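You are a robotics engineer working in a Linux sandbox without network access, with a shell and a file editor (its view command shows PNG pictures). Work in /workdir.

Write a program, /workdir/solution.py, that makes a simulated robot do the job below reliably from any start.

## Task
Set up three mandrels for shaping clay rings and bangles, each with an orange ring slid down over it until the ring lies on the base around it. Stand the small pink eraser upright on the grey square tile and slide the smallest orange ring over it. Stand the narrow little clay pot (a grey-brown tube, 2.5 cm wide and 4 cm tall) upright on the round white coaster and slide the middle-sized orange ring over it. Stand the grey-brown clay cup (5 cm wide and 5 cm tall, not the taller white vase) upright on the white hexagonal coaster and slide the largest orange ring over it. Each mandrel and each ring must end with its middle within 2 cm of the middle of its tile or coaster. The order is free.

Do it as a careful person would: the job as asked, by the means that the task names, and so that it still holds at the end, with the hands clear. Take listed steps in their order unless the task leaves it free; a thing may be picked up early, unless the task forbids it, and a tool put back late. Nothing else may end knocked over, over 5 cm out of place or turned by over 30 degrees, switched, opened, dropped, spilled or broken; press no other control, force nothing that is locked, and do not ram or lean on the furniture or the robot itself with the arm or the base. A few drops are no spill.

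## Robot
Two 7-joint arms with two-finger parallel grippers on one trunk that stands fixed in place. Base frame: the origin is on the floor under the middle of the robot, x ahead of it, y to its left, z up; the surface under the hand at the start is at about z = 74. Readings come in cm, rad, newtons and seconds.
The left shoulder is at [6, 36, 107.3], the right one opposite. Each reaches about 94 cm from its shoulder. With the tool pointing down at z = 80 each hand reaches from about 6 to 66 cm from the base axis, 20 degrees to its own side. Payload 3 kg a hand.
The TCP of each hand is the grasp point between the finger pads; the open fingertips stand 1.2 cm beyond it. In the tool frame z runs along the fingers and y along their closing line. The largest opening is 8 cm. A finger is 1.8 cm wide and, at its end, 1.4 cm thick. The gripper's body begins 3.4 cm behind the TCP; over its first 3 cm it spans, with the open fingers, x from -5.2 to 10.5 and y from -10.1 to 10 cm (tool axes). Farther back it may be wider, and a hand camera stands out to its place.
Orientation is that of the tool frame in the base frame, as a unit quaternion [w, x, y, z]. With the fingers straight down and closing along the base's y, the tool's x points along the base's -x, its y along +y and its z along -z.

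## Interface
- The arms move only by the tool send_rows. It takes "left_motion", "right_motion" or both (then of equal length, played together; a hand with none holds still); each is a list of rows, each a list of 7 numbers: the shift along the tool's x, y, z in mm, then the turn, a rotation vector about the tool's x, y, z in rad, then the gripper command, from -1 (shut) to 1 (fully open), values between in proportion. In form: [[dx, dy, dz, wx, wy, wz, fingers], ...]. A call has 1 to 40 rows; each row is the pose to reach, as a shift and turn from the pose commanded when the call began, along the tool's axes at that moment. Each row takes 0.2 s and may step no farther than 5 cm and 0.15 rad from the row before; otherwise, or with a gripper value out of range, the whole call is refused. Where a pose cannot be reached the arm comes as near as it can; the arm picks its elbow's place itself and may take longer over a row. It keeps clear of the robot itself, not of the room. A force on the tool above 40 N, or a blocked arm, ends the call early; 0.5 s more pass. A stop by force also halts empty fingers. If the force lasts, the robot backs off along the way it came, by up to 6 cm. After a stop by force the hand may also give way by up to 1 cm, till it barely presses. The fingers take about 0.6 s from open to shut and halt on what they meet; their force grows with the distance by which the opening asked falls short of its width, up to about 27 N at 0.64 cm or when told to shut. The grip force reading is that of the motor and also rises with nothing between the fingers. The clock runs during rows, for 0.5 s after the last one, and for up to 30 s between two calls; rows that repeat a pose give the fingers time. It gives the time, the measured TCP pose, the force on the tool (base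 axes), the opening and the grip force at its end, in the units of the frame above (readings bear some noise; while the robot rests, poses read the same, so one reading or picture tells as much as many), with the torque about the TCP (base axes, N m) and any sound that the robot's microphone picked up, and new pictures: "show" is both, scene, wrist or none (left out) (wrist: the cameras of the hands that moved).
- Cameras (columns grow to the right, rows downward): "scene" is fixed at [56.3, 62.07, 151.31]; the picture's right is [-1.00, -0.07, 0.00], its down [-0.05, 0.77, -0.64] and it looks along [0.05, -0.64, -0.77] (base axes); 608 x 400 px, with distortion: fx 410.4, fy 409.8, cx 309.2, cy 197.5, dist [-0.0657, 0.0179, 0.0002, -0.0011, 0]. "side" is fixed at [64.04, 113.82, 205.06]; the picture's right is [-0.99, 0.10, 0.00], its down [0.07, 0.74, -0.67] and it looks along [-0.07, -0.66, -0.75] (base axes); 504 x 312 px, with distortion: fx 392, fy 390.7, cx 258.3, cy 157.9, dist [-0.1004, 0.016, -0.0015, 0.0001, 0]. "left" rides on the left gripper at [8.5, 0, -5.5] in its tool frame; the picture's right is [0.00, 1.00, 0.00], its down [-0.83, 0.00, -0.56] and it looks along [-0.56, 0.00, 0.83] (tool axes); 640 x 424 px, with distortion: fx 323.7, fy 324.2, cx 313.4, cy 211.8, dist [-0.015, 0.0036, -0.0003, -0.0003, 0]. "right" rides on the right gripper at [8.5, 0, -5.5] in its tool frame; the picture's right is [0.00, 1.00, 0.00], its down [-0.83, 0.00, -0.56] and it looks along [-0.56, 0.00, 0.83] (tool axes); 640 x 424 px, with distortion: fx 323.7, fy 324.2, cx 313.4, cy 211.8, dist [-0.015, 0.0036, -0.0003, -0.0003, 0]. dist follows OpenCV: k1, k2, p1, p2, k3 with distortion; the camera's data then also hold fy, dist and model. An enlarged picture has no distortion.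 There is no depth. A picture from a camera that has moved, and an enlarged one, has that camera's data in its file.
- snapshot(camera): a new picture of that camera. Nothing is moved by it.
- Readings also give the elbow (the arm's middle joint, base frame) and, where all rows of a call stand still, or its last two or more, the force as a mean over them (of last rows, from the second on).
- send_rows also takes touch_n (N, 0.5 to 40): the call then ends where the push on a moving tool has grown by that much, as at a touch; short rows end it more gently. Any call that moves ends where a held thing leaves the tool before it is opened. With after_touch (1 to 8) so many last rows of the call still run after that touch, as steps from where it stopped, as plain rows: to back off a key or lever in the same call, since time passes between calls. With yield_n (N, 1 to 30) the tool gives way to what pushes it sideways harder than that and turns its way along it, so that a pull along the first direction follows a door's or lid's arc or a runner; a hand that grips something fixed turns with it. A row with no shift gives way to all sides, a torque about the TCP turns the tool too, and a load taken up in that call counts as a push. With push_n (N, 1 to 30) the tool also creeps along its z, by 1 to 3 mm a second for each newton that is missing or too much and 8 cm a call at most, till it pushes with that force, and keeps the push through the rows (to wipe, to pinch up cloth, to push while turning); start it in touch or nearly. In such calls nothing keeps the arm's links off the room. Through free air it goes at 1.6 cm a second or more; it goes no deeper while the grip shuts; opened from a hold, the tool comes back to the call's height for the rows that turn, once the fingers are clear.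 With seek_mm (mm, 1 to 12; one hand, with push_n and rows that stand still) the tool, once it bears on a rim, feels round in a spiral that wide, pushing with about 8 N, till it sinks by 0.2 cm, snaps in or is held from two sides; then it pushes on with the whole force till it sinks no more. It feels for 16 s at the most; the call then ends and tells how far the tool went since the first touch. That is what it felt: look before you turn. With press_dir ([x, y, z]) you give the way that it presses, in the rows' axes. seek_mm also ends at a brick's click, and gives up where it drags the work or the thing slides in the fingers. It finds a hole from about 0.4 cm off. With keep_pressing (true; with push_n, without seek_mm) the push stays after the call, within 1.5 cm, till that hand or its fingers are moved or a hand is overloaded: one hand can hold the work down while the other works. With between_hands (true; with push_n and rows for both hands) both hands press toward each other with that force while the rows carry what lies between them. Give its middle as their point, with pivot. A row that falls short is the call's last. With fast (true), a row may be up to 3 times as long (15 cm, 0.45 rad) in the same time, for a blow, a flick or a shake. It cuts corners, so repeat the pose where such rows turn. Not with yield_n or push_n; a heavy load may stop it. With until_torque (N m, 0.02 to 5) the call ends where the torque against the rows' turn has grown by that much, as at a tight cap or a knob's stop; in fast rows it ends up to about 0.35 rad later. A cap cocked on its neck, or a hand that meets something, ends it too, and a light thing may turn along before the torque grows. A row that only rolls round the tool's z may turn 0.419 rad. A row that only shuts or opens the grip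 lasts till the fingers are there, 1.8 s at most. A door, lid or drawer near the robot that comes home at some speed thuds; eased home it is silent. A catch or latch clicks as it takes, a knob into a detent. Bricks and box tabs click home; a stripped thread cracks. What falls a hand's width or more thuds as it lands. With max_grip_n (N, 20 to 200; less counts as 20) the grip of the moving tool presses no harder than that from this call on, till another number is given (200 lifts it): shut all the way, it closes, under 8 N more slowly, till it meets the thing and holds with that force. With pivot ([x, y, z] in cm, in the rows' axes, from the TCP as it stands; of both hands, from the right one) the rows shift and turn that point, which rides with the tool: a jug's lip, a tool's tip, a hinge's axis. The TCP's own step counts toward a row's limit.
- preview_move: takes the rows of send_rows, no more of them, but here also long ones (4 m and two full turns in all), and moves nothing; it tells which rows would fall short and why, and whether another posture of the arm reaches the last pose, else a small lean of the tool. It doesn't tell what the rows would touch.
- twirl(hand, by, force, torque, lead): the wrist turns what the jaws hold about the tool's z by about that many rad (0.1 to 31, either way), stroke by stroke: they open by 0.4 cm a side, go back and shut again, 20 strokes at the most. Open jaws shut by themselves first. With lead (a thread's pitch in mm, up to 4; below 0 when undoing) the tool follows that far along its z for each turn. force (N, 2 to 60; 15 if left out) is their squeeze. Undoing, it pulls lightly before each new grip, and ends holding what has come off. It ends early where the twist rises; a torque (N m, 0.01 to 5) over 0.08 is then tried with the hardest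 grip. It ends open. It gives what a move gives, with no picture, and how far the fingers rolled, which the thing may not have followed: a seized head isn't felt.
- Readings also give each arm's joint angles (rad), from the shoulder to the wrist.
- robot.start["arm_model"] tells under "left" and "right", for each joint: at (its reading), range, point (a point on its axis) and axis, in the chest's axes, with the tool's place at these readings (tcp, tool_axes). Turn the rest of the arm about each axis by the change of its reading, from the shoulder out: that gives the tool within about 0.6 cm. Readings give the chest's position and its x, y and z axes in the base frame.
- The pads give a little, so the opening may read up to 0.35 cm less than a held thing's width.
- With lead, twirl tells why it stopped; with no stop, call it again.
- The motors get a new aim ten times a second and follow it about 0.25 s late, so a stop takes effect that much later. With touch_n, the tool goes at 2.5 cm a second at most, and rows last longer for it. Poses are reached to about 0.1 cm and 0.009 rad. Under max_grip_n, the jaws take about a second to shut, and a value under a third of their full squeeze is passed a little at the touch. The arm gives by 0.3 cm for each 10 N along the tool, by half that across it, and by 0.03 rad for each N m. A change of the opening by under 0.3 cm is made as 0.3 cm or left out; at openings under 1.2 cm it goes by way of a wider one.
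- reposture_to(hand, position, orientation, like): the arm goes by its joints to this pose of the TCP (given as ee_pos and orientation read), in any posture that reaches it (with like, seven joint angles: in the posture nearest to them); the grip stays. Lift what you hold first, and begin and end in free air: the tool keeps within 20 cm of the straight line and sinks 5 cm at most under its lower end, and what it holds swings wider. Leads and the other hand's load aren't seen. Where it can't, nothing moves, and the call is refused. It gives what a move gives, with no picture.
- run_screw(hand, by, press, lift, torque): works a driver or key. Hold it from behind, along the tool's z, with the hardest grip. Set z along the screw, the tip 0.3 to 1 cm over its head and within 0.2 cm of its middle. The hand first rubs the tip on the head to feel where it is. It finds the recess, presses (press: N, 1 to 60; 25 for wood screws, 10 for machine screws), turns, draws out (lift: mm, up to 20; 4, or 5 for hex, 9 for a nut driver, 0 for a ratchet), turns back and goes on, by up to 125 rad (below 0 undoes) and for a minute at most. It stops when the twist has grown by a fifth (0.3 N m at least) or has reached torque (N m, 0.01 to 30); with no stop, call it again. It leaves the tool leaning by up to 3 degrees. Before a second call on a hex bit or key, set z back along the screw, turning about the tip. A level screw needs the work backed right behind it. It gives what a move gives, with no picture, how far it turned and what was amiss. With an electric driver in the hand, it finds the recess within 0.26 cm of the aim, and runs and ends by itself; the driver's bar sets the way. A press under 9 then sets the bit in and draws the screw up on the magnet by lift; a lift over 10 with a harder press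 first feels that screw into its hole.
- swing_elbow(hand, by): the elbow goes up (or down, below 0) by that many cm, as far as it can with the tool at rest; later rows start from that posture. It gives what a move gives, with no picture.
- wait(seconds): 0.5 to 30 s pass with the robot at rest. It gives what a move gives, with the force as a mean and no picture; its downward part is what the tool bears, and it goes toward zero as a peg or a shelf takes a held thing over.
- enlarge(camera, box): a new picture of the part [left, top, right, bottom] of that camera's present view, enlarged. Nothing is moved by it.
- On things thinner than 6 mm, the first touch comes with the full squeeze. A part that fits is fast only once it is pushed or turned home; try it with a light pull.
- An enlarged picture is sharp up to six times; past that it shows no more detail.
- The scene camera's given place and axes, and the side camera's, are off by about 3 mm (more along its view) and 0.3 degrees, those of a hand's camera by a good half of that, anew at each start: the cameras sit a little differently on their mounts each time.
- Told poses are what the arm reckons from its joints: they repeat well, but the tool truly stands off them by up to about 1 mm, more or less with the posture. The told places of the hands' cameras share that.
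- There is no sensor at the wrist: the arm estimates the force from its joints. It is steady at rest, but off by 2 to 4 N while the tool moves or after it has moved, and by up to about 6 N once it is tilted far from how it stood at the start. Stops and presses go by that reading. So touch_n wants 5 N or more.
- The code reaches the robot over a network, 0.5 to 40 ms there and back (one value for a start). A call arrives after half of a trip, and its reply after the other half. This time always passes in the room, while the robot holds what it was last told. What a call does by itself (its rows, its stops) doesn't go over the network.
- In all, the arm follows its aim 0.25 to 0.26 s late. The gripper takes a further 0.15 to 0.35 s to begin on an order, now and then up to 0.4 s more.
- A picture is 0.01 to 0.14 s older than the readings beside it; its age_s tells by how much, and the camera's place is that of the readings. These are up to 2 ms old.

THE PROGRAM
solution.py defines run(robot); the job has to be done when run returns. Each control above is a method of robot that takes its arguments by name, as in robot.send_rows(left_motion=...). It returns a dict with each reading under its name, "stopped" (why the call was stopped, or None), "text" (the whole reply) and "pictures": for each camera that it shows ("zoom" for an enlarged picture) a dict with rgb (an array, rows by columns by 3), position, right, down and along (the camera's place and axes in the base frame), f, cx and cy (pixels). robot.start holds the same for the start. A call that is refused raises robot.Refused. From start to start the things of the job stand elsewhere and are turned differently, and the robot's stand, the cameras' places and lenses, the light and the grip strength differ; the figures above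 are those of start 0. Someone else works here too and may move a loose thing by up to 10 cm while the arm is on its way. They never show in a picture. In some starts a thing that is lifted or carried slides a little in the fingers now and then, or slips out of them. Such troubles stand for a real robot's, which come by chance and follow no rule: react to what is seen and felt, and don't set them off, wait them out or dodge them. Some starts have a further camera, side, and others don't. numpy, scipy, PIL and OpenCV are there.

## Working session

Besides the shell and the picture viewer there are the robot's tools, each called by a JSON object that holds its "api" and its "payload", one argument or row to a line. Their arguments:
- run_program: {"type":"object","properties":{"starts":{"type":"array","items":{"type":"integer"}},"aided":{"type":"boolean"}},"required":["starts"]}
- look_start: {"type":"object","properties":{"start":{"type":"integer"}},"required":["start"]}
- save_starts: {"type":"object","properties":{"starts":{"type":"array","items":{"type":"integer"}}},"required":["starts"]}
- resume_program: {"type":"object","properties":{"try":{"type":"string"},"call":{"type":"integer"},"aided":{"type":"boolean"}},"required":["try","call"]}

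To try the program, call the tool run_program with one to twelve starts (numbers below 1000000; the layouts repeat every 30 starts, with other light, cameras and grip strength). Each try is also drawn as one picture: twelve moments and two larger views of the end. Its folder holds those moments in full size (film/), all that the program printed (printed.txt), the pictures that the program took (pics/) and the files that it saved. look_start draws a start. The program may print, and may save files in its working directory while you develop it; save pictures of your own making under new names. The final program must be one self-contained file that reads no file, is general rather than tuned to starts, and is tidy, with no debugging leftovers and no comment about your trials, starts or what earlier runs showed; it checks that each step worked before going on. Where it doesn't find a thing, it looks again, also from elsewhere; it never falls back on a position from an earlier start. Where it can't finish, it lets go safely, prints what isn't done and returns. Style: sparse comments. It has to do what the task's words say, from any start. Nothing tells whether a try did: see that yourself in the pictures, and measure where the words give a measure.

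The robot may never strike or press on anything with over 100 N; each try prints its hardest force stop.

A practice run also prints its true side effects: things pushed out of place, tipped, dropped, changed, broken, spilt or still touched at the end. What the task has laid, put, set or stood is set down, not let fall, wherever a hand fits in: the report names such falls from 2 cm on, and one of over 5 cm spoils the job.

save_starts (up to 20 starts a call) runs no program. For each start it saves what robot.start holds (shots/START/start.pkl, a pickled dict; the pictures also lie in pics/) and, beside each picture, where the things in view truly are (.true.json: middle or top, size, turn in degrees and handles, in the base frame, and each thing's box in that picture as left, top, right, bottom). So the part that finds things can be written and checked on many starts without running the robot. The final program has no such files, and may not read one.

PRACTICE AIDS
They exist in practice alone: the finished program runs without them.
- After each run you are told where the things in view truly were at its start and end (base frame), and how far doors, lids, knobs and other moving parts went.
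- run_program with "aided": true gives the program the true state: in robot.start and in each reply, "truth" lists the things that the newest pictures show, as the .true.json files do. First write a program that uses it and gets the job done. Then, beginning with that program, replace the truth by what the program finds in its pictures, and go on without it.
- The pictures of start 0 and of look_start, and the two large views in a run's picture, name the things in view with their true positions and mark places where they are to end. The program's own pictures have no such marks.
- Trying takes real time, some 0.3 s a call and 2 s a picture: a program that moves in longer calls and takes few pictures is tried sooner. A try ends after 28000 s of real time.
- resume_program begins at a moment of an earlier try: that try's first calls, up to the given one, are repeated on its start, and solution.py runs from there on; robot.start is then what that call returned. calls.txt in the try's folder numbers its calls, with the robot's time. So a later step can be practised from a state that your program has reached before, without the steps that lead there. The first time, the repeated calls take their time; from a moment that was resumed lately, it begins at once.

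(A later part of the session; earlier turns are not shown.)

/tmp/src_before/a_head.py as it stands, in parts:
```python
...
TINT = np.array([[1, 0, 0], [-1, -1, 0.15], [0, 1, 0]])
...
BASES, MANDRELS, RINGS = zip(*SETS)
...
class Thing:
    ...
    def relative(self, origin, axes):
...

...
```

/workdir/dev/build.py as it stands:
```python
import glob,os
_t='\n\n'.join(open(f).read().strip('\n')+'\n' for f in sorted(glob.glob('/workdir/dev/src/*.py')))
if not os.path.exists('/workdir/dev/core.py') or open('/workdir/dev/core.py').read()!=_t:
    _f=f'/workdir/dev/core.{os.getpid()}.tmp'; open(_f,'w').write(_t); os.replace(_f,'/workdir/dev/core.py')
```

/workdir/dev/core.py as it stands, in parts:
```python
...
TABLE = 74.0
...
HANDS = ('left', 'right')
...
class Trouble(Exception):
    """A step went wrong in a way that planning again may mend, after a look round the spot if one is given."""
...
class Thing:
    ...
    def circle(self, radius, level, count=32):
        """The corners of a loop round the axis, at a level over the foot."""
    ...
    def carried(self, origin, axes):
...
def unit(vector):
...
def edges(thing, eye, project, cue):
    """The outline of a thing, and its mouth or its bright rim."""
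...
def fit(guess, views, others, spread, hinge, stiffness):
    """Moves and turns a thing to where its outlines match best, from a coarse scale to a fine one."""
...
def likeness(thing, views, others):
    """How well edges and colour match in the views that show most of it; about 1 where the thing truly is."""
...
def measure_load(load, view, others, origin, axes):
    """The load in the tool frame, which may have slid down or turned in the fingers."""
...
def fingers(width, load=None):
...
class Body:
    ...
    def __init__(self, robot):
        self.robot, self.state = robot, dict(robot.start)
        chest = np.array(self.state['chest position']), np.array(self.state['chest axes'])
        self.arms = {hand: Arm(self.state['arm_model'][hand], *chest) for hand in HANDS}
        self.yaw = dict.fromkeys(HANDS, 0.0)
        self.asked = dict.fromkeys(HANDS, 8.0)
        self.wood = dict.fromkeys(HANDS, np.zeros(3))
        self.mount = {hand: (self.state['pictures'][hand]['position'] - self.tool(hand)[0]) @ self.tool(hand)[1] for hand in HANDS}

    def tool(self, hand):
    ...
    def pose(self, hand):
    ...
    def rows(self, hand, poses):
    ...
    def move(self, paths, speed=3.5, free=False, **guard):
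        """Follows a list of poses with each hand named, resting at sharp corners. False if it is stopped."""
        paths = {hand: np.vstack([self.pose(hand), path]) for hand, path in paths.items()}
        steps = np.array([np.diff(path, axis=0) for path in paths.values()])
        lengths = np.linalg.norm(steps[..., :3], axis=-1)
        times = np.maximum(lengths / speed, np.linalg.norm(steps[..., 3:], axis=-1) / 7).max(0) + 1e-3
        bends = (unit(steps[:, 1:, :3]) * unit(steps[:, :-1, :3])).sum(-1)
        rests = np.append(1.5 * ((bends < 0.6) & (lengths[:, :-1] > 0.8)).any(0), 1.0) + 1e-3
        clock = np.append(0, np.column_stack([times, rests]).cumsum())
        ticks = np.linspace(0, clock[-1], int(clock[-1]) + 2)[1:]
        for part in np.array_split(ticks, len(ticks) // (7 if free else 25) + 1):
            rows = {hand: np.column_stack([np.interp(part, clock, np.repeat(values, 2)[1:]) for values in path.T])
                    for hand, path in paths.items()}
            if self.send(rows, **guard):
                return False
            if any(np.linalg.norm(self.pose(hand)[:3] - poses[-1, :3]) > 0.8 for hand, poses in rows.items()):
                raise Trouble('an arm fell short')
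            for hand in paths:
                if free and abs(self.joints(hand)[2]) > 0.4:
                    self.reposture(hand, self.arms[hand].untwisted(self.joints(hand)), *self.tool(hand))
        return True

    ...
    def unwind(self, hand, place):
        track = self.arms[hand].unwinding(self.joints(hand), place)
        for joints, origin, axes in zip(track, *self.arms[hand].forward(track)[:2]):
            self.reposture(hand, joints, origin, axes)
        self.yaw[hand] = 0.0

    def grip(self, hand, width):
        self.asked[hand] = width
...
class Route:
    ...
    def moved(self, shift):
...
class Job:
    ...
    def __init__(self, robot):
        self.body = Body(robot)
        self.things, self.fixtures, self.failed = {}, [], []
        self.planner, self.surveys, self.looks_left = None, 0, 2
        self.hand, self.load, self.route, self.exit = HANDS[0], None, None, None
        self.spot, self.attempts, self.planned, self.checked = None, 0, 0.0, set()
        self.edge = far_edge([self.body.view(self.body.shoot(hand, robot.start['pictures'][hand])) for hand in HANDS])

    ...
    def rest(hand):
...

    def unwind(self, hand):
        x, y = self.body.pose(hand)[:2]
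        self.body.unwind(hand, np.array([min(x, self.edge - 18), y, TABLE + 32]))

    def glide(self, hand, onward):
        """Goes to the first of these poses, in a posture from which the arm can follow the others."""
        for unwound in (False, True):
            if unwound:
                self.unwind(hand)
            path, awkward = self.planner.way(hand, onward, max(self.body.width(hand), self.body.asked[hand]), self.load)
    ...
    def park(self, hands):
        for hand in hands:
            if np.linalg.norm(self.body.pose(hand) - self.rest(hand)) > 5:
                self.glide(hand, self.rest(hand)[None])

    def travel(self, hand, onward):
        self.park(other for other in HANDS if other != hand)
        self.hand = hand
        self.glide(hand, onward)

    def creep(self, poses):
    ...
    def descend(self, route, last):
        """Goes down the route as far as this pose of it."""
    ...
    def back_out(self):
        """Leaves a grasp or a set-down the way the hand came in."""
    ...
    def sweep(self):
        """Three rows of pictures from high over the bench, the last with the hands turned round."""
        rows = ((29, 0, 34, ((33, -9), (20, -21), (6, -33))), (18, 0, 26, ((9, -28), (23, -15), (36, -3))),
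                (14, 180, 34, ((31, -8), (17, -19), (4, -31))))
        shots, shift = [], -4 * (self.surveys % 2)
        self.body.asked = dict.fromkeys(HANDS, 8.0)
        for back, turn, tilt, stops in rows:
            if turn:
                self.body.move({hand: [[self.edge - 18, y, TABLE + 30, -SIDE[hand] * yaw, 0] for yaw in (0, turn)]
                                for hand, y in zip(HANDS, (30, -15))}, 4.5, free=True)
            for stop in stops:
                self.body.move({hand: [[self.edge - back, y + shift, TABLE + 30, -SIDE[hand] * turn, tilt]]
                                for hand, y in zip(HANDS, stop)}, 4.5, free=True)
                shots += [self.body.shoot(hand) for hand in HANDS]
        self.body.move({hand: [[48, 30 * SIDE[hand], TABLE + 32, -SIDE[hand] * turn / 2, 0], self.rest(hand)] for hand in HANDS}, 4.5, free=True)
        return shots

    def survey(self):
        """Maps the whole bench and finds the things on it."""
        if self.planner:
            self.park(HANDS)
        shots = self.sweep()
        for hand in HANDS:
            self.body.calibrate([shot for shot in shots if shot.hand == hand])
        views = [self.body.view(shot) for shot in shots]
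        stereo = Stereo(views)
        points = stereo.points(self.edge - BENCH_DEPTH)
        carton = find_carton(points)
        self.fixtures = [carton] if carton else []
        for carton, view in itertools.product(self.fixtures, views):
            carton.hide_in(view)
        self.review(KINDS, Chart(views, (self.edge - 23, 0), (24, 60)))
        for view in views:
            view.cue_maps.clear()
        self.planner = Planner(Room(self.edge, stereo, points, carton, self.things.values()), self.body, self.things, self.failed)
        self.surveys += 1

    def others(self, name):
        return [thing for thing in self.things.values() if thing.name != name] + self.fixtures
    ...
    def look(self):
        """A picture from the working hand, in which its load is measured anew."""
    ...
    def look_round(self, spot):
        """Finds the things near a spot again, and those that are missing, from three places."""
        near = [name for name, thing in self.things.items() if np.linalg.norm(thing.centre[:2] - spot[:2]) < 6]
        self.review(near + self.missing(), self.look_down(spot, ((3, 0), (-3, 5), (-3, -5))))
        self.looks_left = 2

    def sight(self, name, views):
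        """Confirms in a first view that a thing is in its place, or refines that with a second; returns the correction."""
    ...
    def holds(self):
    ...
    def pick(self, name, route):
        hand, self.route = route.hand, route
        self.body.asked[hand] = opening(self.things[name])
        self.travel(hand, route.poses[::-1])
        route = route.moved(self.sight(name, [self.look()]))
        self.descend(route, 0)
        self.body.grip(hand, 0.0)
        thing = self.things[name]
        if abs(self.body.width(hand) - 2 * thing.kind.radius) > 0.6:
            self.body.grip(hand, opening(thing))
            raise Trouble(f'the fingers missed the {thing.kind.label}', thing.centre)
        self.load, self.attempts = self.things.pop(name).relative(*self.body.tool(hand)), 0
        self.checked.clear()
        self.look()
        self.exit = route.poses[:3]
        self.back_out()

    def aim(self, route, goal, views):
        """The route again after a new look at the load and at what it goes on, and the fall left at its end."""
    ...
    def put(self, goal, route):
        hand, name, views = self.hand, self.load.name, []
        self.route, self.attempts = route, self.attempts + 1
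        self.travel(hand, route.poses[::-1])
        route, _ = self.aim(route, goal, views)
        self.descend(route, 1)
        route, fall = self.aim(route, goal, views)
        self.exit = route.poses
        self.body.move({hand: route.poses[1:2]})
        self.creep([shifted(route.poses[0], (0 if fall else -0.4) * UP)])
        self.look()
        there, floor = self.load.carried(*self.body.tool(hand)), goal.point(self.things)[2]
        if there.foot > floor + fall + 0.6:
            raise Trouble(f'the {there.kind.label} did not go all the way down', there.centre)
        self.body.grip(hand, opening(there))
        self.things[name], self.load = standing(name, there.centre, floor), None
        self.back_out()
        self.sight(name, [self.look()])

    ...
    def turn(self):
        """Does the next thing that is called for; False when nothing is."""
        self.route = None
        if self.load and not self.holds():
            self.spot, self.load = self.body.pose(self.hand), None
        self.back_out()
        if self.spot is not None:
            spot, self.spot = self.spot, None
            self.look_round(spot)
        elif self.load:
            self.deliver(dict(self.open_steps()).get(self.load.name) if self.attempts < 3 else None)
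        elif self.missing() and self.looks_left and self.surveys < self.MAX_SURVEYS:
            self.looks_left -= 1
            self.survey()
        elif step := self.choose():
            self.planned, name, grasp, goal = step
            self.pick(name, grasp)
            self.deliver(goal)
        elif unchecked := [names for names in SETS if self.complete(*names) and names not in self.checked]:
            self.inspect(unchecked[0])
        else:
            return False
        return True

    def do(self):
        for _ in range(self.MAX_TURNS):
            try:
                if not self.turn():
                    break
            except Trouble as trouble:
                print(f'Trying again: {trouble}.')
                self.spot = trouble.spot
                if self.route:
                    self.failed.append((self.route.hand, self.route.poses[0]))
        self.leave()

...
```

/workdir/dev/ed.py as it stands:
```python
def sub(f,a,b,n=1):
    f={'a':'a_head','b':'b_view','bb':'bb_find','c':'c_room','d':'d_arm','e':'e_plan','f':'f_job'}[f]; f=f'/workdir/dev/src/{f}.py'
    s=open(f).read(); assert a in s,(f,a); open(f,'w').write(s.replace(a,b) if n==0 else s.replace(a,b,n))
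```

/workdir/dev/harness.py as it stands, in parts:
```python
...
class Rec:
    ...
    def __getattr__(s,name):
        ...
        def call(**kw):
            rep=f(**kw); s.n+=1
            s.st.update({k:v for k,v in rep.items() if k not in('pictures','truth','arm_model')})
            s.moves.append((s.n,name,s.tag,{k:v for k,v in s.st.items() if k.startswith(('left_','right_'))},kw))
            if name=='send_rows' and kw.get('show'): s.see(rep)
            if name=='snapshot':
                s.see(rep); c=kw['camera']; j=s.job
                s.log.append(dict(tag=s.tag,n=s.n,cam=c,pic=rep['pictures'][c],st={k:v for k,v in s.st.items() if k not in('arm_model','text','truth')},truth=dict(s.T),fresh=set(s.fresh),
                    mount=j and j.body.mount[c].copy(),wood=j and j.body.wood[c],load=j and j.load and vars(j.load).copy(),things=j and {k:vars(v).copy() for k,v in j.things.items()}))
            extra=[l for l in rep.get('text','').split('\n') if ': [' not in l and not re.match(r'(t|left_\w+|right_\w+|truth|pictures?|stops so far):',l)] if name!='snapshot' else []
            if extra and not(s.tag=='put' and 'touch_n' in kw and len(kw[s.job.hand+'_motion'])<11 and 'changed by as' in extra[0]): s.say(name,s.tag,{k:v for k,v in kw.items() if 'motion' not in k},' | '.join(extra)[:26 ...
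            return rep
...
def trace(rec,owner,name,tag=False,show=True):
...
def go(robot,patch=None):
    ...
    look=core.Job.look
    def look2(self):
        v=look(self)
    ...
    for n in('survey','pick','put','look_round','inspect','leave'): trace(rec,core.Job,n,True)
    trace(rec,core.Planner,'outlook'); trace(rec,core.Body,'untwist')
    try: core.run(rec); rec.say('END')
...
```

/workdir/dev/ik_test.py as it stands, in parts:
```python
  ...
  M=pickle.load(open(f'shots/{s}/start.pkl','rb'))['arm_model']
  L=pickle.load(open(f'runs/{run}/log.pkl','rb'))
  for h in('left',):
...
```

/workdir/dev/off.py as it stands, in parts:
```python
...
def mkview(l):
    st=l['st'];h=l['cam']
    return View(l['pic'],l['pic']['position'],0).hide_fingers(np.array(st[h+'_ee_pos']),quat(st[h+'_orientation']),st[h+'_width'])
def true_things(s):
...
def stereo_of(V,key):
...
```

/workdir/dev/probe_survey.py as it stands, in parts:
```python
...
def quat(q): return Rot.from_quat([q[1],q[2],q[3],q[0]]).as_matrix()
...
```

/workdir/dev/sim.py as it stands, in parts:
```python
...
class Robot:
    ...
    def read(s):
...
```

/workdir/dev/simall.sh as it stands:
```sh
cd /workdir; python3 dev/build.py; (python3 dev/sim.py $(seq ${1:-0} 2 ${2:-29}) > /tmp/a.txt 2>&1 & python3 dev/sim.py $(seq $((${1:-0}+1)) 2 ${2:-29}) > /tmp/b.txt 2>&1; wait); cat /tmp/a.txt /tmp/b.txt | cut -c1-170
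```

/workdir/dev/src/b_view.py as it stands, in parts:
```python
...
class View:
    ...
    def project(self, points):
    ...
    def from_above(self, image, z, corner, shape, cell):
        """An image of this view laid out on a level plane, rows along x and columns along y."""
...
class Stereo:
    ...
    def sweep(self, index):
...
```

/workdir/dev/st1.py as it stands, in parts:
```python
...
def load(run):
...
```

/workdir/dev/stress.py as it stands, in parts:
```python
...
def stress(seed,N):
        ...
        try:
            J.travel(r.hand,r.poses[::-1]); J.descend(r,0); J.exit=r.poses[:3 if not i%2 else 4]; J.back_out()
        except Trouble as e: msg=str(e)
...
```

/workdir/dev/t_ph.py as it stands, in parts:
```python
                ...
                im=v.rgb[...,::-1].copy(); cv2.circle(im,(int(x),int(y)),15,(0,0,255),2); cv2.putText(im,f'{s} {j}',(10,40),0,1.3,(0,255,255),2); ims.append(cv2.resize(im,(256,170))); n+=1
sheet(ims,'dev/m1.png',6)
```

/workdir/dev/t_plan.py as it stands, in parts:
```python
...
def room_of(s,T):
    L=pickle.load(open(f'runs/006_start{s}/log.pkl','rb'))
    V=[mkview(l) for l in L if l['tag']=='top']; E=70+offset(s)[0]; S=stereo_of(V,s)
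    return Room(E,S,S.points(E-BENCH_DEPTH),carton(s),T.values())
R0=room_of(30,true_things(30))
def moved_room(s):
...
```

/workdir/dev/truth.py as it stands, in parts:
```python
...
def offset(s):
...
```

```bash
cd /workdir; python3 - <<'E'
import sys; sys.path.insert(0,'dev')
from ed import sub
sub('d',"""            if any(np.linalg.norm(self.pose(hand)[:3] - poses[-1, :3]) > 0.8 for hand, poses in rows.items()):
                raise Trouble('an arm fell short')
            for hand in paths:
                if free""","""            for hand, poses in rows.items():
                if np.linalg.norm(self.pose(hand)[:3] - poses[-1, :3]) > 0.8:
                    self.stuck.add(hand)
                    raise Trouble(f'the {hand} arm fell short')
                if free""")
sub('d',"""        self.yaw[hand] = 0.0
""","""        self.yaw[hand] = 0.0
        self.stuck.discard(hand)
""")
sub('d',"""        self.asked = dict.fromkeys(HANDS, 8.0)
""","""        self.asked = dict.fromkeys(HANDS, 8.0)
        self.stuck = set()
""")
sub('f',"""    def unwind(self, hand):
        x, y = self.body.pose(hand)[:2]
        self.body.unwind(hand, np.array([min(x, self.edge - 18), y, TABLE + 32]))
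""","""    def unwind(self, hand):
        x, y = self.body.pose(hand)[:2]
        self.body.unwind(hand, np.array([min(x, self.edge - 18), y, TABLE + 32]))

    def withdraw(self):
        self.back_out()
        for hand in sorted(self.body.stuck):
            self.unwind(hand)
""")
sub('f',"""        self.route = None
        if self.load and not self.holds():
            self.spot, self.load = self.body.pose(self.hand), None
        self.back_out()
        if self.spot is not None:
            spot, self.spot = self.spot, None
            self.look_round(spot)
""","""        self.aimed = None
        if self.load and not self.holds():
            self.spots, self.load = [self.body.pose(self.hand)] * 2, None
        self.withdraw()
        if self.spots:
            self.look_round(self.spots.pop())
""")
sub('f',"""            self.looks_left -= 1
            self.survey()
""","""            self.survey()
""")
sub('f',"""        if self.planner:
            self.park(HANDS)
        shots = self.sweep()
""","""        self.park(HANDS)
        self.surveys += 1
        shots = self.sweep()
""")
sub('f',"""        self.surveys += 1

    def others""","""        self.looks_left -= 1

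    def others""")
sub('f',"shots, shift = [], -4 * (self.surveys % 2)","shots, shift = [], 4 * (self.surveys % 2 - 1)")
sub('f',"            if np.linalg.norm(self.body.pose(hand) - self.rest(hand)) > 5:","            if self.planner and np.linalg.norm(self.body.pose(hand) - self.rest(hand)) > 5:")
sub('f',"        self.looks_left = 2\n","        self.spots, self.looks_left = [], 2\n")
sub('f',"""                self.spot = trouble.spot
                if self.route:
                    self.failed.append((self.route.hand, self.route.poses[0]))
""","""                if trouble.spot is not None:
                    self.spots = [trouble.spot] * 2
                if self.aimed:
                    self.failed.append(self.aimed)
""")
sub('f',"""        try:
            self.back_out()
""","""        try:
            self.withdraw()
""")
sub('f',"""        self.hand = hand
        self.glide(hand, onward)""","""        self.hand, self.aimed = hand, (hand, onward[-1])
        self.glide(hand, onward)""")
sub('f',"        hand, self.route = route.hand, route\n","        hand = route.hand\n")
sub('f',"        self.route, self.attempts = route, self.attempts + 1\n","        self.attempts += 1\n")
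sub('f',"self.hand, self.load, self.route, self.exit = HANDS[0], None, None, None","self.hand, self.load, self.aimed, self.exit = HANDS[0], None, None, None")
sub('f',"self.spot, self.attempts, self.planned, self.checked = None, 0, 0.0, set()","self.spots, self.attempts, self.planned, self.checked = [], 0, 0.0, set()")
s=open('dev/harness.py').read()
s=s.replace("""            if extra and not(""","""            extra=[l for l in extra if not l.startswith('hardest press of base')]
            if name=='reposture_to': kw={}
            if extra and not(""").replace("trace(rec,core.Body,'untwist')","trace(rec,core.Job,'unwind',True)")
open('dev/harness.py','w').write(s)
E
python3 dev/build.py; for s in 305 307 313 315; do echo == $s; grep -B12 -A3 "fingers missed\|met something" runs/019_start$s/log.txt | grep -v "untwist\|reposture" | sed 's/  */ /g' | cut -c1-230; done
```

```text
== 305
[37 33s] find large 18 large@[64.04, 26.84, 75.0] like 1.01 ERR [0.04, -0.16, 0.0] tilt 0/0
[37 33s] find middle 18 middle@[66.35, 19.3, 75.0] like 1.04 ERR [0.05, -0.1, 0.0] tilt 0/0
[37 33s] find small 18 small@[68.29, 10.37, 75.0] like 1.10 ERR [-0.01, -0.03, 0.0] tilt 0/0
[37 33s] find cup 18 cup@[31.07, -10.99, 76.5] like 1.06 ERR [0.07, 0.01, -0.1] tilt 0/1
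[37 33s] find pot 18 pot@[28.41, 19.82, 75.97] like 1.08 ERR [0.11, 0.02, -0.12] tilt 0/2
[37 33s] find eraser 18 eraser@[68.28, -12.64, 75.2] like 1.04 ERR [-0.02, 0.06, 0.0] tilt 0/0
[37 33s] find hex 18 hex@[63.0, 0.07, 74.35] like 1.08 ERR [0.0, 0.07, 0.05] tilt 0/0
[37 33s] find round 18 round@[52.98, 0.57, 74.35] like 1.10 ERR [-0.02, 0.07, 0.05] tilt 0/0
[37 33s] find tile 18 tile@[57.25, -13.44, 74.35] like 0.98 ERR [-0.05, 0.16, 0.05] tilt 0/0
[37 33s] > pick eraser left [68.14, -12.52, 75.85, -40.0, -30.0] aside 3 cost 6.5
[44 80s] find eraser 1 eraser@[68.39, -12.73, 75.2] like 0.99 ERR [0.09, -0.03, 0.0] tilt 0/0
[47 87s] PRINT Trying again: the fingers missed the pink eraser.
[48 90s] > look_round [68.39, -12.73, 75.2]
[48 90s] outlook (left, right) -> (left, [65.39, -12.73, 90.0, -150.0, 22.0])
[53 97s] TRUTH MOVED eraser [68.3, -12.7, 75.2] -> [64.0, -6.3, 75.2] tilt 0 yaw 0.0 35.0
== 307
[105 170s] > put goal(hex,cup,[0.0, 0.0]) left [81.08, 1.15, 77.17, -30.0, -16.98] aside 0 cost 2.7
[110 176s] load [0.29, 0.08, 1.06] up -17 w 6.15 like 1.00 ERR [0.05, 0.11, 0.0] tilt 0/0
[110 176s] find cup 1 cup@[81.13, 1.14, 77.2] like 1.00 ERR [-0.07, 0.14, -0.0] tilt 0/1
[112 179s] load [0.29, 0.08, 1.06] up -17 w 6.15 like 0.97 ERR [0.03, 0.07, -0.05] tilt 0/0
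[112 179s] refine cup like 1 ERR [-0.05, 0.13, -0.0] tilt 0/1
[115 183s] load [0.29, 0.08, 1.06] up -17 w 6.15 like 0.99 ERR [0.01, 0.12, -0.04] tilt 0/0
[118 186s] find large 1 large@[81.16, 1.12, 75.7] like 1.08 ERR [-0.04, 0.02, -0.0] tilt 0/1
[118 186s] > pick eraser right [53.25, -33.49, 75.85, 60.0, -30.0] aside 6 cost 13.9
[129 206s] find eraser 1 eraser@[53.51, -33.47, 75.2] like 0.93 ERR [0.01, 0.03, 0.0] tilt 0/0
[132 215s] PRINT Trying again: the fingers missed the pink eraser.
[133 218s] > look_round [53.51, -33.47, 75.2]
[133 218s] outlook (left, right) -> (right, [50.51, -33.47, 97.0, 60.0, 22.0])
[137 222s] TRUTH MOVED eraser [53.5, -33.5, 75.2] -> [57.7, -38.4, 75.2] tilt 0 yaw -33.0 -67.0
== 313
[44 75s] find pot 1 pot@[44.21, 6.74, 75.97] like 0.97 ERR [-0.09, 0.04, -0.12] tilt 0/2
[47 81s] load [0.04, 0.03, 1.23] up 0 w 2.5 like 0.71 ERR [0.01, 0.04, -0.12] tilt 0/1
[48 82s] > put goal(round,None,[0.0, 0.0]) left [52.95, 0.5, 77.9, -40.0, 0.11] aside 0 cost 0.0
[51 86s] load [0.04, 0.03, 1.23] up 0 w 2.5 like 0.51 ERR [0.01, 0.02, -0.05] tilt 0/1
[51 86s] find round 1 round@[52.99, 0.55, 74.35] like 1.05 ERR [-0.01, 0.05, 0.05] tilt 0/0
[53 88s] load [0.04, 0.03, 1.23] up 0 w 2.5 like 0.54 ERR [0.01, 0.01, -0.11] tilt 0/1
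[53 88s] refine round like 1 ERR [-0.01, 0.04, 0.05] tilt 0/0
[56 90s] load [0.04, 0.03, 1.23] up 0 w 2.5 like 0.52 ERR [0.03, 0.03, -0.11] tilt 0/1
[59 93s] find pot 1 pot@[52.96, 0.53, 76.67] like 0.74 ERR [-0.04, 0.03, -0.03] tilt 0/0
[59 93s] > pick middle left [67.28, 6.44, 75.85, 0.0, 0.0] aside 0 cost 0.9
[62 104s] find middle 1 middle@[67.27, 6.44, 75.0] like 0.90 ERR [-0.03, -0.06, 0.0] tilt 0/0
[63 107s] send_rows pick {'touch_n': 9} stopped in row 8 (left hand): the force on the tool changed by as much as was asked; the commanded pose now lies on the row's line, as far along as the tool got
[63 107s] PRINT Trying again: the hand met something on its way down.
[64 109s] > look_round [67.27, 6.44, 75.85, 0.0, 0.0]
[64 109s] outlook (left, right) -> (left, [64.27, 6.44, 85.0, -150.0, 22.0])
[69 116s] TRUTH MOVED middle [67.3, 6.5, 75.0] -> [65.1, 8.5, 75.0] tilt 0 yaw 94.0 94.0
== 315
[137 271s] > put goal(hex,None,[0.0, 0.0]) left [63.1, -2.87, 78.85, -40.0, -8.69] aside 0 cost 0.1
[145 283s] load [0.2, -0.03, 1.63] up -9 w 4.83 like 0.69 ERR [0.01, 0.04, -0.11] tilt 0/0
[145 283s] find hex 1 hex@[63.21, -2.99, 74.35] like 1.02 ERR [0.01, 0.11, 0.05] tilt 0/0
[147 286s] load [0.2, -0.03, 1.63] up -9 w 4.83 like 0.65 ERR [-0.03, -0.0, -0.19] tilt 0/0
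[147 286s] refine hex like 1 ERR [0.01, 0.1, 0.05] tilt 0/0
[150 288s] load [0.2, -0.03, 1.63] up -9 w 4.83 like 0.63 ERR [-0.04, 0.02, -0.11] tilt 0/0
[153 291s] find cup 1 cup@[63.28, -2.98, 77.2] like 0.67 ERR [-0.02, 0.12, 0.0] tilt 0/1
[153 291s] > pick large left [63.97, 26.88, 76.1, 0.0, 0.0] aside 0 cost 1.7
[156 301s] find large 1 large@[63.97, 26.97, 75.0] like 0.82 ERR [-0.03, -0.03, 0.0] tilt 0/0
[157 305s] send_rows pick {'touch_n': 9} stopped in row 10 (left hand): the force on the tool changed by as much as was asked; the commanded pose now lies on the row's line, as far along as the tool got
[157 305s] PRINT Trying again: the hand met something on its way down.
[158 307s] > look_round [63.97, 26.97, 76.1, 0.0, 0.0]
[158 307s] outlook (left, right) -> (left, [60.97, 26.97, 85.0, -120.0, 22.0])
[162 312s] outlook (left) -> (left, [60.97, 31.97, 85.0, -120.0, 22.0])
```

```bash
cd /workdir; awk -F'[][ ]' '$2>=230 && $2<=261' runs/019_start312/log.txt | grep -v "untwist\|reposture" | sed 's/  */ /g' | cut -c1-200; cat > dev/show.py <<'E'
from off import *
run=sys.argv[1]; L=pickle.load(open(f'runs/{run}/log.pkl','rb')); ims=[]
for n in map(int,sys.argv[2:]):
    l=min((l for l in L if 'n' in l),key=lambda l:abs(l['n']-n)); v=mkview(l); im=v.rgb.copy(); st=l['st']; h=l['cam']; o=np.array(st[h+'_ee_pos']); R=quat(st[h+'_orientation']); v.eye=o+R@l['mount']
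    ths=[Thing(**t) for t in l['things'].values()]+([Thing(**l['load']).carried(o,R)] if l['load'] else [])
    for t in ths:
        if unit(t.centre-v.eye)@v.matrix[2]>.5:
            for p,w,c in edges(t,v.eye,v.project,0):
                for x in v.project(p): cv2.circle(im,tuple(map(int,x)),1,(0,255,0),-1)
    cv2.putText(im,str(l['n']),(5,20),0,.7,(255,255,255),2); ims.append(im)
ims+=[0*ims[0]]*(len(ims)%2)
cv2.imwrite('dev/m1.png',np.vstack([np.hstack(ims[i:i+2]) for i in range(0,len(ims),2)])[...,::-1])
E
python3 dev/show.py 019_start312 237 245 248 260
```

```text
[230 408s] find eraser 1 eraser@[58.56, -16.64, 75.9] like 0.92 ERR [-0.04, -0.24, 0.0] tilt 0/0
[230 408s] > pick small left [61.01, 9.9, 75.85, -20.0, 0.0] aside 0 cost 0.6
[234 418s] find small 1 small@[60.96, 9.97, 75.0] like 0.87 ERR [-0.04, -0.03, 0.0] tilt 0/0
[237 423s] load [0.07, -0.02, 0.82] up 0 w 3.28 like 0.89 ERR [-0.09, 0.02, 0.08] tilt 0/0
[238 424s] > put goal(None,None,[36.6, -5.5]) left [36.68, -5.52, 75.83, -30.0, 0.2] aside 0 cost 0.2
[243 430s] load [0.1, -0.01, 0.85] up 0 w 3.28 like 0.92 ERR [-0.16, 0.06, -0.03] tilt 0/0
[245 433s] load [0.27, 0.0, 0.75] up -1 w 3.28 like 0.86 ERR [-0.21, 0.13, 0.11] tilt 1/0
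[248 435s] load [0.4, -0.02, 0.64] up -2 w 3.28 like 0.70 ERR [-0.31, 0.13, 0.25] tilt 2/0
[251 439s] find small 1 small@[36.84, -5.75, 75.0] like 0.57 ERR [-0.06, -0.05, -0.1] tilt 0/0
[251 439s] > pick small left [36.91, -5.56, 75.79, -110.0, -34.0] aside 0 cost 2.9
[257 449s] find small 1 small@[36.81, -5.91, 75.0] like 0.60 ERR [-0.09, -0.21, -0.1] tilt 0/0
[260 455s] load [0.57, 0.03, 1.11] up -32 w 3.28 like 0.15 ERR [-0.04, -0.2, -0.64] tilt 3/0
[261 456s] > put goal(tile,eraser,[0.0, 0.0]) left [58.48, -16.38, 77.15, -80.0, -39.66] aside 3 cost 29.1
```

View /workdir/dev/m1.png

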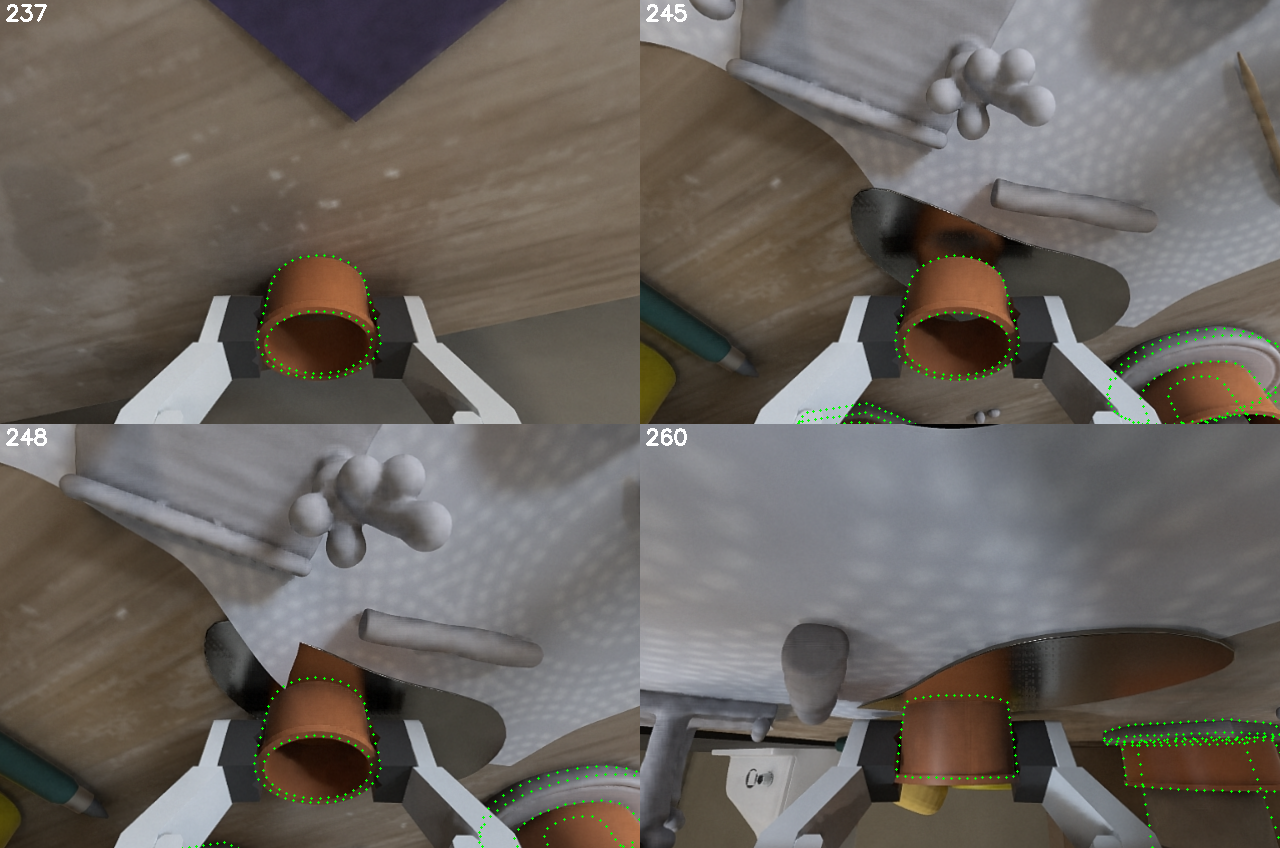

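```bash
cd /workdir; python3 - <<'E'
import sys; sys.path.insert(0,'dev')
from ed import sub
sub('c',"        self.flat = low[..., 0] & ~low[..., 1]\n","        self.bare = low[..., 0] & ~low[..., 1] & self.wooden(stereo.views)\n")
sub('c',"""    def index(self, points):""","""    def wooden(self, views):
        votes = 0
        for view in views:
            log, free = (view.from_above(image, TABLE, self.corner, self.SHAPE, self.CELL) for image in (view.log, view.free))
            votes = votes + free * np.where((abs(log @ TINT - view.wood) < [0.07, 0.09, 0.07]).all(-1), 1, -1)
        return votes > 0

    def index(self, points):""")
sub('e',"self.room.flat","self.room.bare")
sub('bb','''def measure_load(load, view, others, origin, axes):
    """The load in the tool frame, which may have slid down or turned in the fingers."""
    guess = load.carried(origin, axes)
    thing = fit(guess, [view], others, [0.25, 0.25, 0.4, 0.08], axes[:, 1], (0.7, 0.7, 0.1, 1.5))
    better = likeness(thing, [view], others) > likeness(guess, [view], others) + (0.03 if load.name in RINGS else 0.2)
    return thing.relative(origin, axes) if better else load
''','''def measure_load(load, gripped, view, others, origin, axes):
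    """The load in the tool frame, which may have slid down or turned in the fingers since it was gripped."""
    thing = fit(gripped.carried(origin, axes), [view], others, [0.25, 0.25, 0.4, 0.08], axes[:, 1], (0.7, 0.7, 0.1, 1.5))
    bar = likeness(load.carried(origin, axes), [view], others) + (0.03 if load.name in RINGS else 0.2)
    return thing.relative(origin, axes) if likeness(thing, [view], others) > max(bar, 0.35) else load
''')
sub('f',"measure_load(self.load, view","measure_load(self.load, self.gripped, view")
sub('f',"""        self.load, self.attempts = self.things.pop(name).relative(*self.body.tool(hand)), 0
""","""        self.load = self.gripped = self.things.pop(name).relative(*self.body.tool(hand))
        self.attempts = 0
""")
sub('f',"self.hand, self.load, self.aimed, self.exit = HANDS[0], None, None, None","self.hand, self.load, self.gripped, self.aimed, self.exit = HANDS[0], None, None, None, None")
sub('f',"""        route = route.moved(self.sight(name, [self.look()]))
        self.descend(route, 0)
""","""        route = route.moved(self.sight(name, [self.look()]))
        self.descend(route, [0.6 * route.poses[2] + 0.4 * route.poses[3]])
        route = route.moved(self.sight(name, [self.look()]))
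        self.descend(route, route.poses[2::-1])
""")
sub('f','''    def descend(self, route, last):
        """Goes down the route as far as this pose of it."""
        self.exit = route.poses
        if not self.creep(route.poses[last:3][::-1]):
''','''    def descend(self, route, poses):
        self.exit = route.poses
        if not self.creep(poses):
''')
sub('f',"self.descend(route, 1)","self.descend(route, route.poses[2:0:-1])")
E
sed -i 's/R.flat/R.bare/' dev/off.py; sed -i 's/J.descend(r,0)/J.descend(r,r.poses[2::-1])/' dev/stress.py; cat dev/t_room.py; grep -n "TINT" dev/src/a_head.py
```

```text
from off import *
ims=[]
for run in sys.argv[1:]:
    run='runs/'+run; V,T=survey_views(run); s=seed_of(run); S=stereo_of(V,'r'+run[5:]); E=70+offset(s)[0]; P=S.points(E-44); c=find_carton(P)
    print(run,'carton',c.slabs[0][0][:2]-offset(s),np.degrees(np.arctan2(c.slabs[0][1][1,0],c.slabs[0][1][0,0])))
    R=Room(E,S,P,c,T.values()); ims.append(show_room(R,T,s))
sheet(ims,'dev/m1.png',2)
21:TINT = np.array([[1, 0, 0], [-1, -1, 0.15], [0, 1, 0]])
```

```bash
cd /workdir; sed -n '/def survey_views/,$p' dev/off.py; sed -i 's/R=Room(E,S,P,c,T.values()); ims.append(show_room(R,T,s))/R=Room(E,S,P,c,T.values()); im=show_room(R,T,s); PL=Planner(R,None,T,[])\n    for n in("small","cup"): p=PL.free_spot(n).spot; print(n,p-offset(s)); cv2.circle(im,(int((p[1]-R.corner[1])*6+1),int((p[0]-R.corner[0])*6+1)),8,(255,0,255),2)\n    ims.append(im)/' dev/t_room.py; python3 dev/t_room.py 017_start308 017_start311 019_start312 019_start305
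```

```text
def survey_views(run):
    L=pickle.load(open(run+'/log.pkl','rb')); S=L[2:20]
    for l in S:
        k=[k for k in L[20:] if k['cam']==l['cam'] and np.any(k['wood'])]
        if k: l['mount'],l['wood']=k[0]['mount'],k[0]['wood']
        else: l['wood']=np.median(np.log([k['pic']['rgb'][:300:5,::5]+10. for k in S if k['cam']==l['cam']])@TINT,(0,1,2))
    return [entry(run,l['n'],L)['view'] for l in S],truth_things(S[-1])
runs/017_start308 carton [ 54.94 -32.62] 5.442414401898417
small [46. -9.]
cup [46.5 -9.5]
runs/017_start311 carton [ 54.84 -32.64] 7.0800329308893515
small [46.5 -9. ]
cup [47.5 -9. ]
runs/019_start312 carton [ 54.74 -32.28] 6.655048289334104
small [48.  -7.5]
cup [ 44.  -10.5]
runs/019_start305 carton [ 54.96 -32.69] 6.438037746234161
small [45.  -9.5]
cup [ 45.5 -10. ]
```

View /workdir/dev/m1.png

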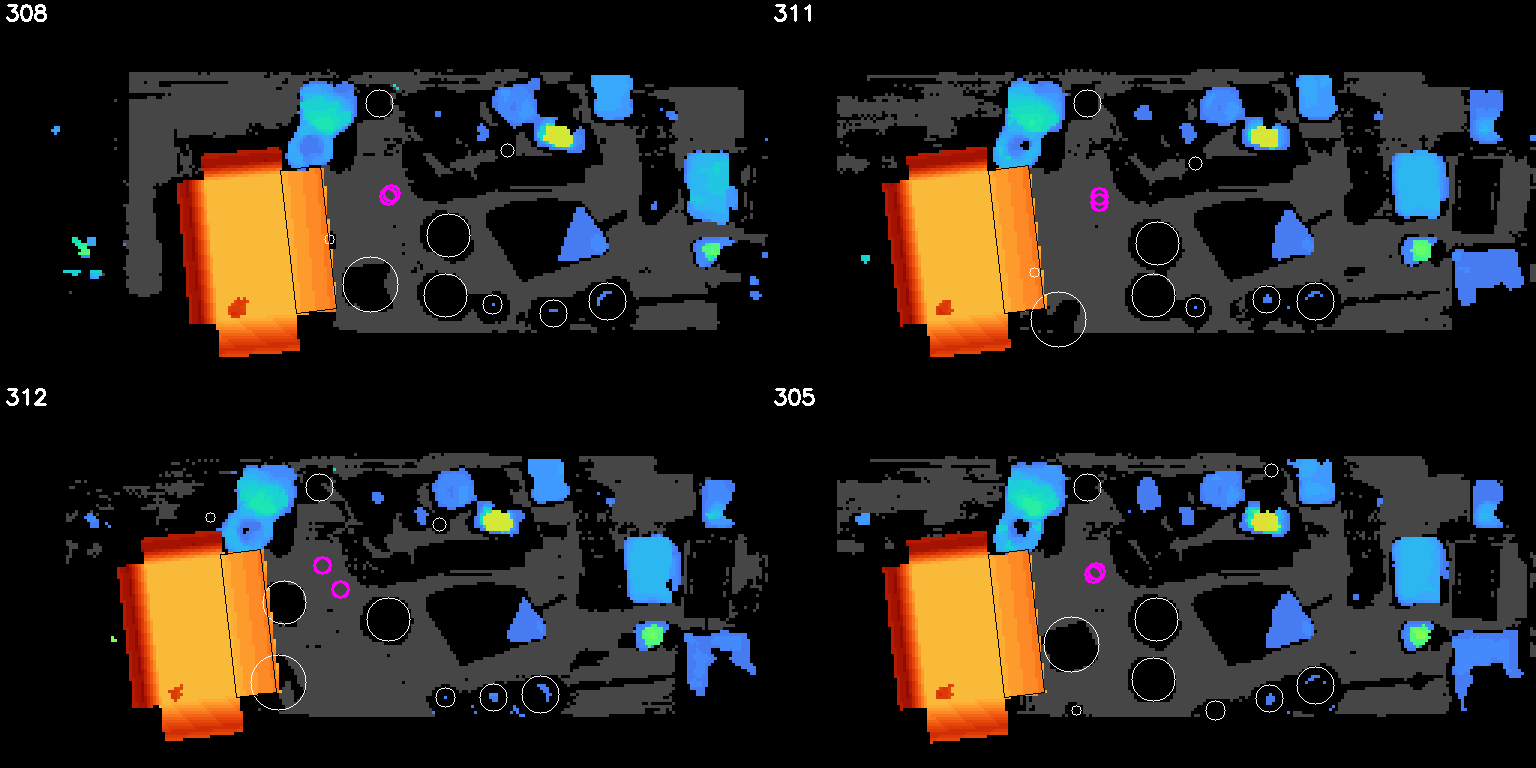

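```bash
cd /workdir; python3 - <<'E'
import sys; sys.path.insert(0,'dev')
from ed import sub
sub('c',"        return votes > 0\n","        return ndimage.median_filter(votes, 3) > 0\n")
s=open('dev/t_plan.py').read()
s=s.replace("E=70+offset(s)[0]; S=stereo_of(V,s)\n","E=70+offset(s)[0]; S=stereo_of(V,s)\n    for v in V: v.wood=np.median(np.log(v.rgb[:300:5,::5]+10.)@TINT,(0,1))\n")
open('dev/t_plan.py','w').write(s)
E
time C=16 bash dev/simall.sh | sed 's/  */ /g'
```

```text
0 eraL smaL potL midL cupL larL sim 174s cpu 12s rep 6 dev 0.5 slack 0.50 j4 q3 0.5
2 eraL smaL potR midL cupL larL sim 206s cpu 13s rep 9 dev 0.5 slack 0.35 j4 q3 0.5
4 eraL smaL potL midL cupL larL sim 181s cpu 12s rep 2 dev 0.5 slack 0.55 j4 q3 0.5
6 eraL smaL potL midL cupL larL sim 178s cpu 12s rep 4 dev 0.5 slack 0.45 j4 q3 0.5
 8 eraser left pick 24.4 yaw -90 t -34 [-0.1, 0.2] | put 2.6 yaw -100 t -30 [6.8, 2.9] None [44. 1.] slack 0.70 j4 q3 0.5
8 potL midL cupL larL eraL eraL smaL sim 199s cpu 25s rep 5 dev 0.5 slack 0.34 j4 q3 0.6
10 eraL smaL potL midL cupL larL sim 178s cpu 16s rep 2 dev 0.5 slack 0.36 j4 q3 0.5
12 eraser left pick 21.5 yaw -20 t -17 [0.1, 0.7] | put 1.0 yaw -90 t -13 [3.4, 3.1] None [43. -6.5] slack 0.72 j4 q3 0.7
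12 small left pick 9.8 yaw -60 t -34 [1.1, 0.5] | put 14.5 yaw -90 t -38 [4.3, 0.4] tile [0. 0.] slack 0.58 j6 q3 0.4
12 potR midL cupL larL eraL eraL smaL sim 239s cpu 55s rep 14 dev 0.5 slack 0.15 j4 q3 1.0
14 eraL smaL potR midL cupL larL sim 204s cpu 12s rep 7 dev 0.5 slack 0.36 j4 q3 0.5
16 eraL smaL potR midL cupL larL sim 218s cpu 17s rep 11 dev 0.5 slack 0.20 j4 q3 0.6
18 eraL smaL potR midL cupL larL sim 213s cpu 12s rep 11 dev 0.5 slack 0.35 j4 q3 0.6
20 eraL smaL potL midL cupL larL sim 194s cpu 13s rep 5 dev 0.5 slack 0.43 j4 q3 0.6
22 small left pick 5.7 yaw -90 t -34 [0.5, 1.5] | put 13.0 yaw -90 t -38 [4.0, 0.5] tile [0. 0.] slack 0.63 j2 q3 0.6
22 eraL potL midL cupL larL smaL sim 185s cpu 31s rep 4 dev 0.4 slack 0.50 j4 q3 0.6
24 eraL eraL smaL potR midL cupL larL sim 233s cpu 18s rep 8 dev 0.5 slack 0.20 j4 q3 0.6
26 eraL smaL potR midL cupL larL sim 210s cpu 13s rep 13 dev 0.5 slack 0.20 j4 q3 0.7
28 eraL smaL potL midL cupL larL sim 175s cpu 12s rep 2 dev 0.4 slack 0.41 j4 q3 0.5
1 eraL smaL potR midL cupL larL sim 205s cpu 12s rep 7 dev 0.5 slack 0.36 j4 q3 0.5
3 eraL smaL potR midL cupL larL sim 204s cpu 13s rep 7 dev 0.5 slack 0.36 j4 q3 0.5
5 eraL smaL potR midL cupL larL sim 227s cpu 12s rep 15 dev 0.5 slack 0.35 j4 q3 0.6
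 7 small right pick 25.3 yaw -50 t -17 [0.3, 0.2] | put 1.5 yaw -20 t -13 [3.2, 2.1] None [60.5 -4. ] slack 0.38 j7 q3 0.5
7 eraR eraL potL midL cupL larL smaR smaL sim 270s cpu 36s rep 8 dev 0.5 slack 0.35 j4 q3 0.7
9 potL midL cupL larL eraL smaL sim 191s cpu 32s rep 4 dev 0.4 slack 0.46 j2 q3 0.5
11 eraser left pick 34.1 yaw -110 t -34 [1.7, -0.3] | put 2.4 yaw -100 t -30 [6.7, 3.4] None [45. -8.5] slack 0.63 j2 q3 0.5
11 small right pick 4.6 yaw 120 t 34 [1.1, 1.4] | put 13.5 yaw 120 t 38 [4.1, 0.4] tile [0. 0.] slack 0.60 j2 q3 0.1
11 potL midL cupL larL eraL eraR smaR sim 222s cpu 50s rep 8 dev 0.5 slack 0.36 j4 q3 0.5
13 eraser left pick 13.1 yaw -30 t -24 [3.0, 1.4] | put 3.1 yaw -80 t -24 [3.8, 1.5] tile [0. 1.1] slack 0.75 j2 q3 0.5
13 potL midL cupL larL eraL smaL sim 188s cpu 40s rep 6 dev 0.5 slack 0.36 j4 q3 0.6
15 eraL smaL potL midL cupL larL sim 202s cpu 16s rep 11 dev 0.5 slack 0.36 j4 q3 0.9
17 eraser left pick 33.9 yaw -100 t -34 [0.0, 0.0] | put 3.0 yaw -70 t -34 [4.2, 1.9] tile [0. 1.1] slack 0.66 j2 q3 0.6
17 potL midL cupL larL eraL smaL sim 183s cpu 41s rep 4 dev 0.5 slack 0.50 j4 q3 0.7
19 eraL smaL potL midL cupL larL sim 185s cpu 12s rep 3 dev 0.5 slack 0.50 j4 q3 0.5
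21 potL midL cupL larL eraL smaL sim 184s cpu 23s rep 3 dev 0.4 slack 0.36 j4 q3 0.6
23 eraL smaL potL midL cupL larL sim 184s cpu 15s rep 6 dev 0.5 slack 0.36 j4 q3 0.7
25 eraser right pick 30.1 yaw 130 t 34 [0.4, -0.0] | put 2.1 yaw 40 t 30 [8.4, 3.5] None [49. -4.] slack 0.77 j2 q3 0.4
25 small left pick 3.0 yaw -90 t -34 [5.5, 3.1] | put 15.0 yaw -80 t -38 [2.9, 0.3] tile [0. 0.] slack 0.75 j2 q3 0.6
25 potL midL cupL larL eraR eraL smaL smaL sim 244s cpu 52s rep 8 dev 0.4 slack 0.42 j4 q3 0.8
27 eraL smaL potL midL cupL larL sim 193s cpu 12s rep 11 dev 0.5 slack 0.35 j4 q3 0.6
29 eraser left pick 24.0 yaw -90 t -34 [0.4, 0.0] | put 4.4 yaw -90 t -34 [2.9, 1.5] tile [0. 1.1] slack 0.62 j2 q3 0.6
29 small left pick 9.2 yaw -60 t -34 [1.1, 0.5] | put 8.3 yaw -90 t -38 [2.3, 1.1] tile [0. 0.] slack 0.72 j6 q3 0.3
29 potR midL cupL larL eraL smaL sim 205s cpu 44s rep 9 dev 0.5 slack 0.36 j4 q3 0.9
real	6m57.867s
user	11m19.907s
sys	0m10.810s
```

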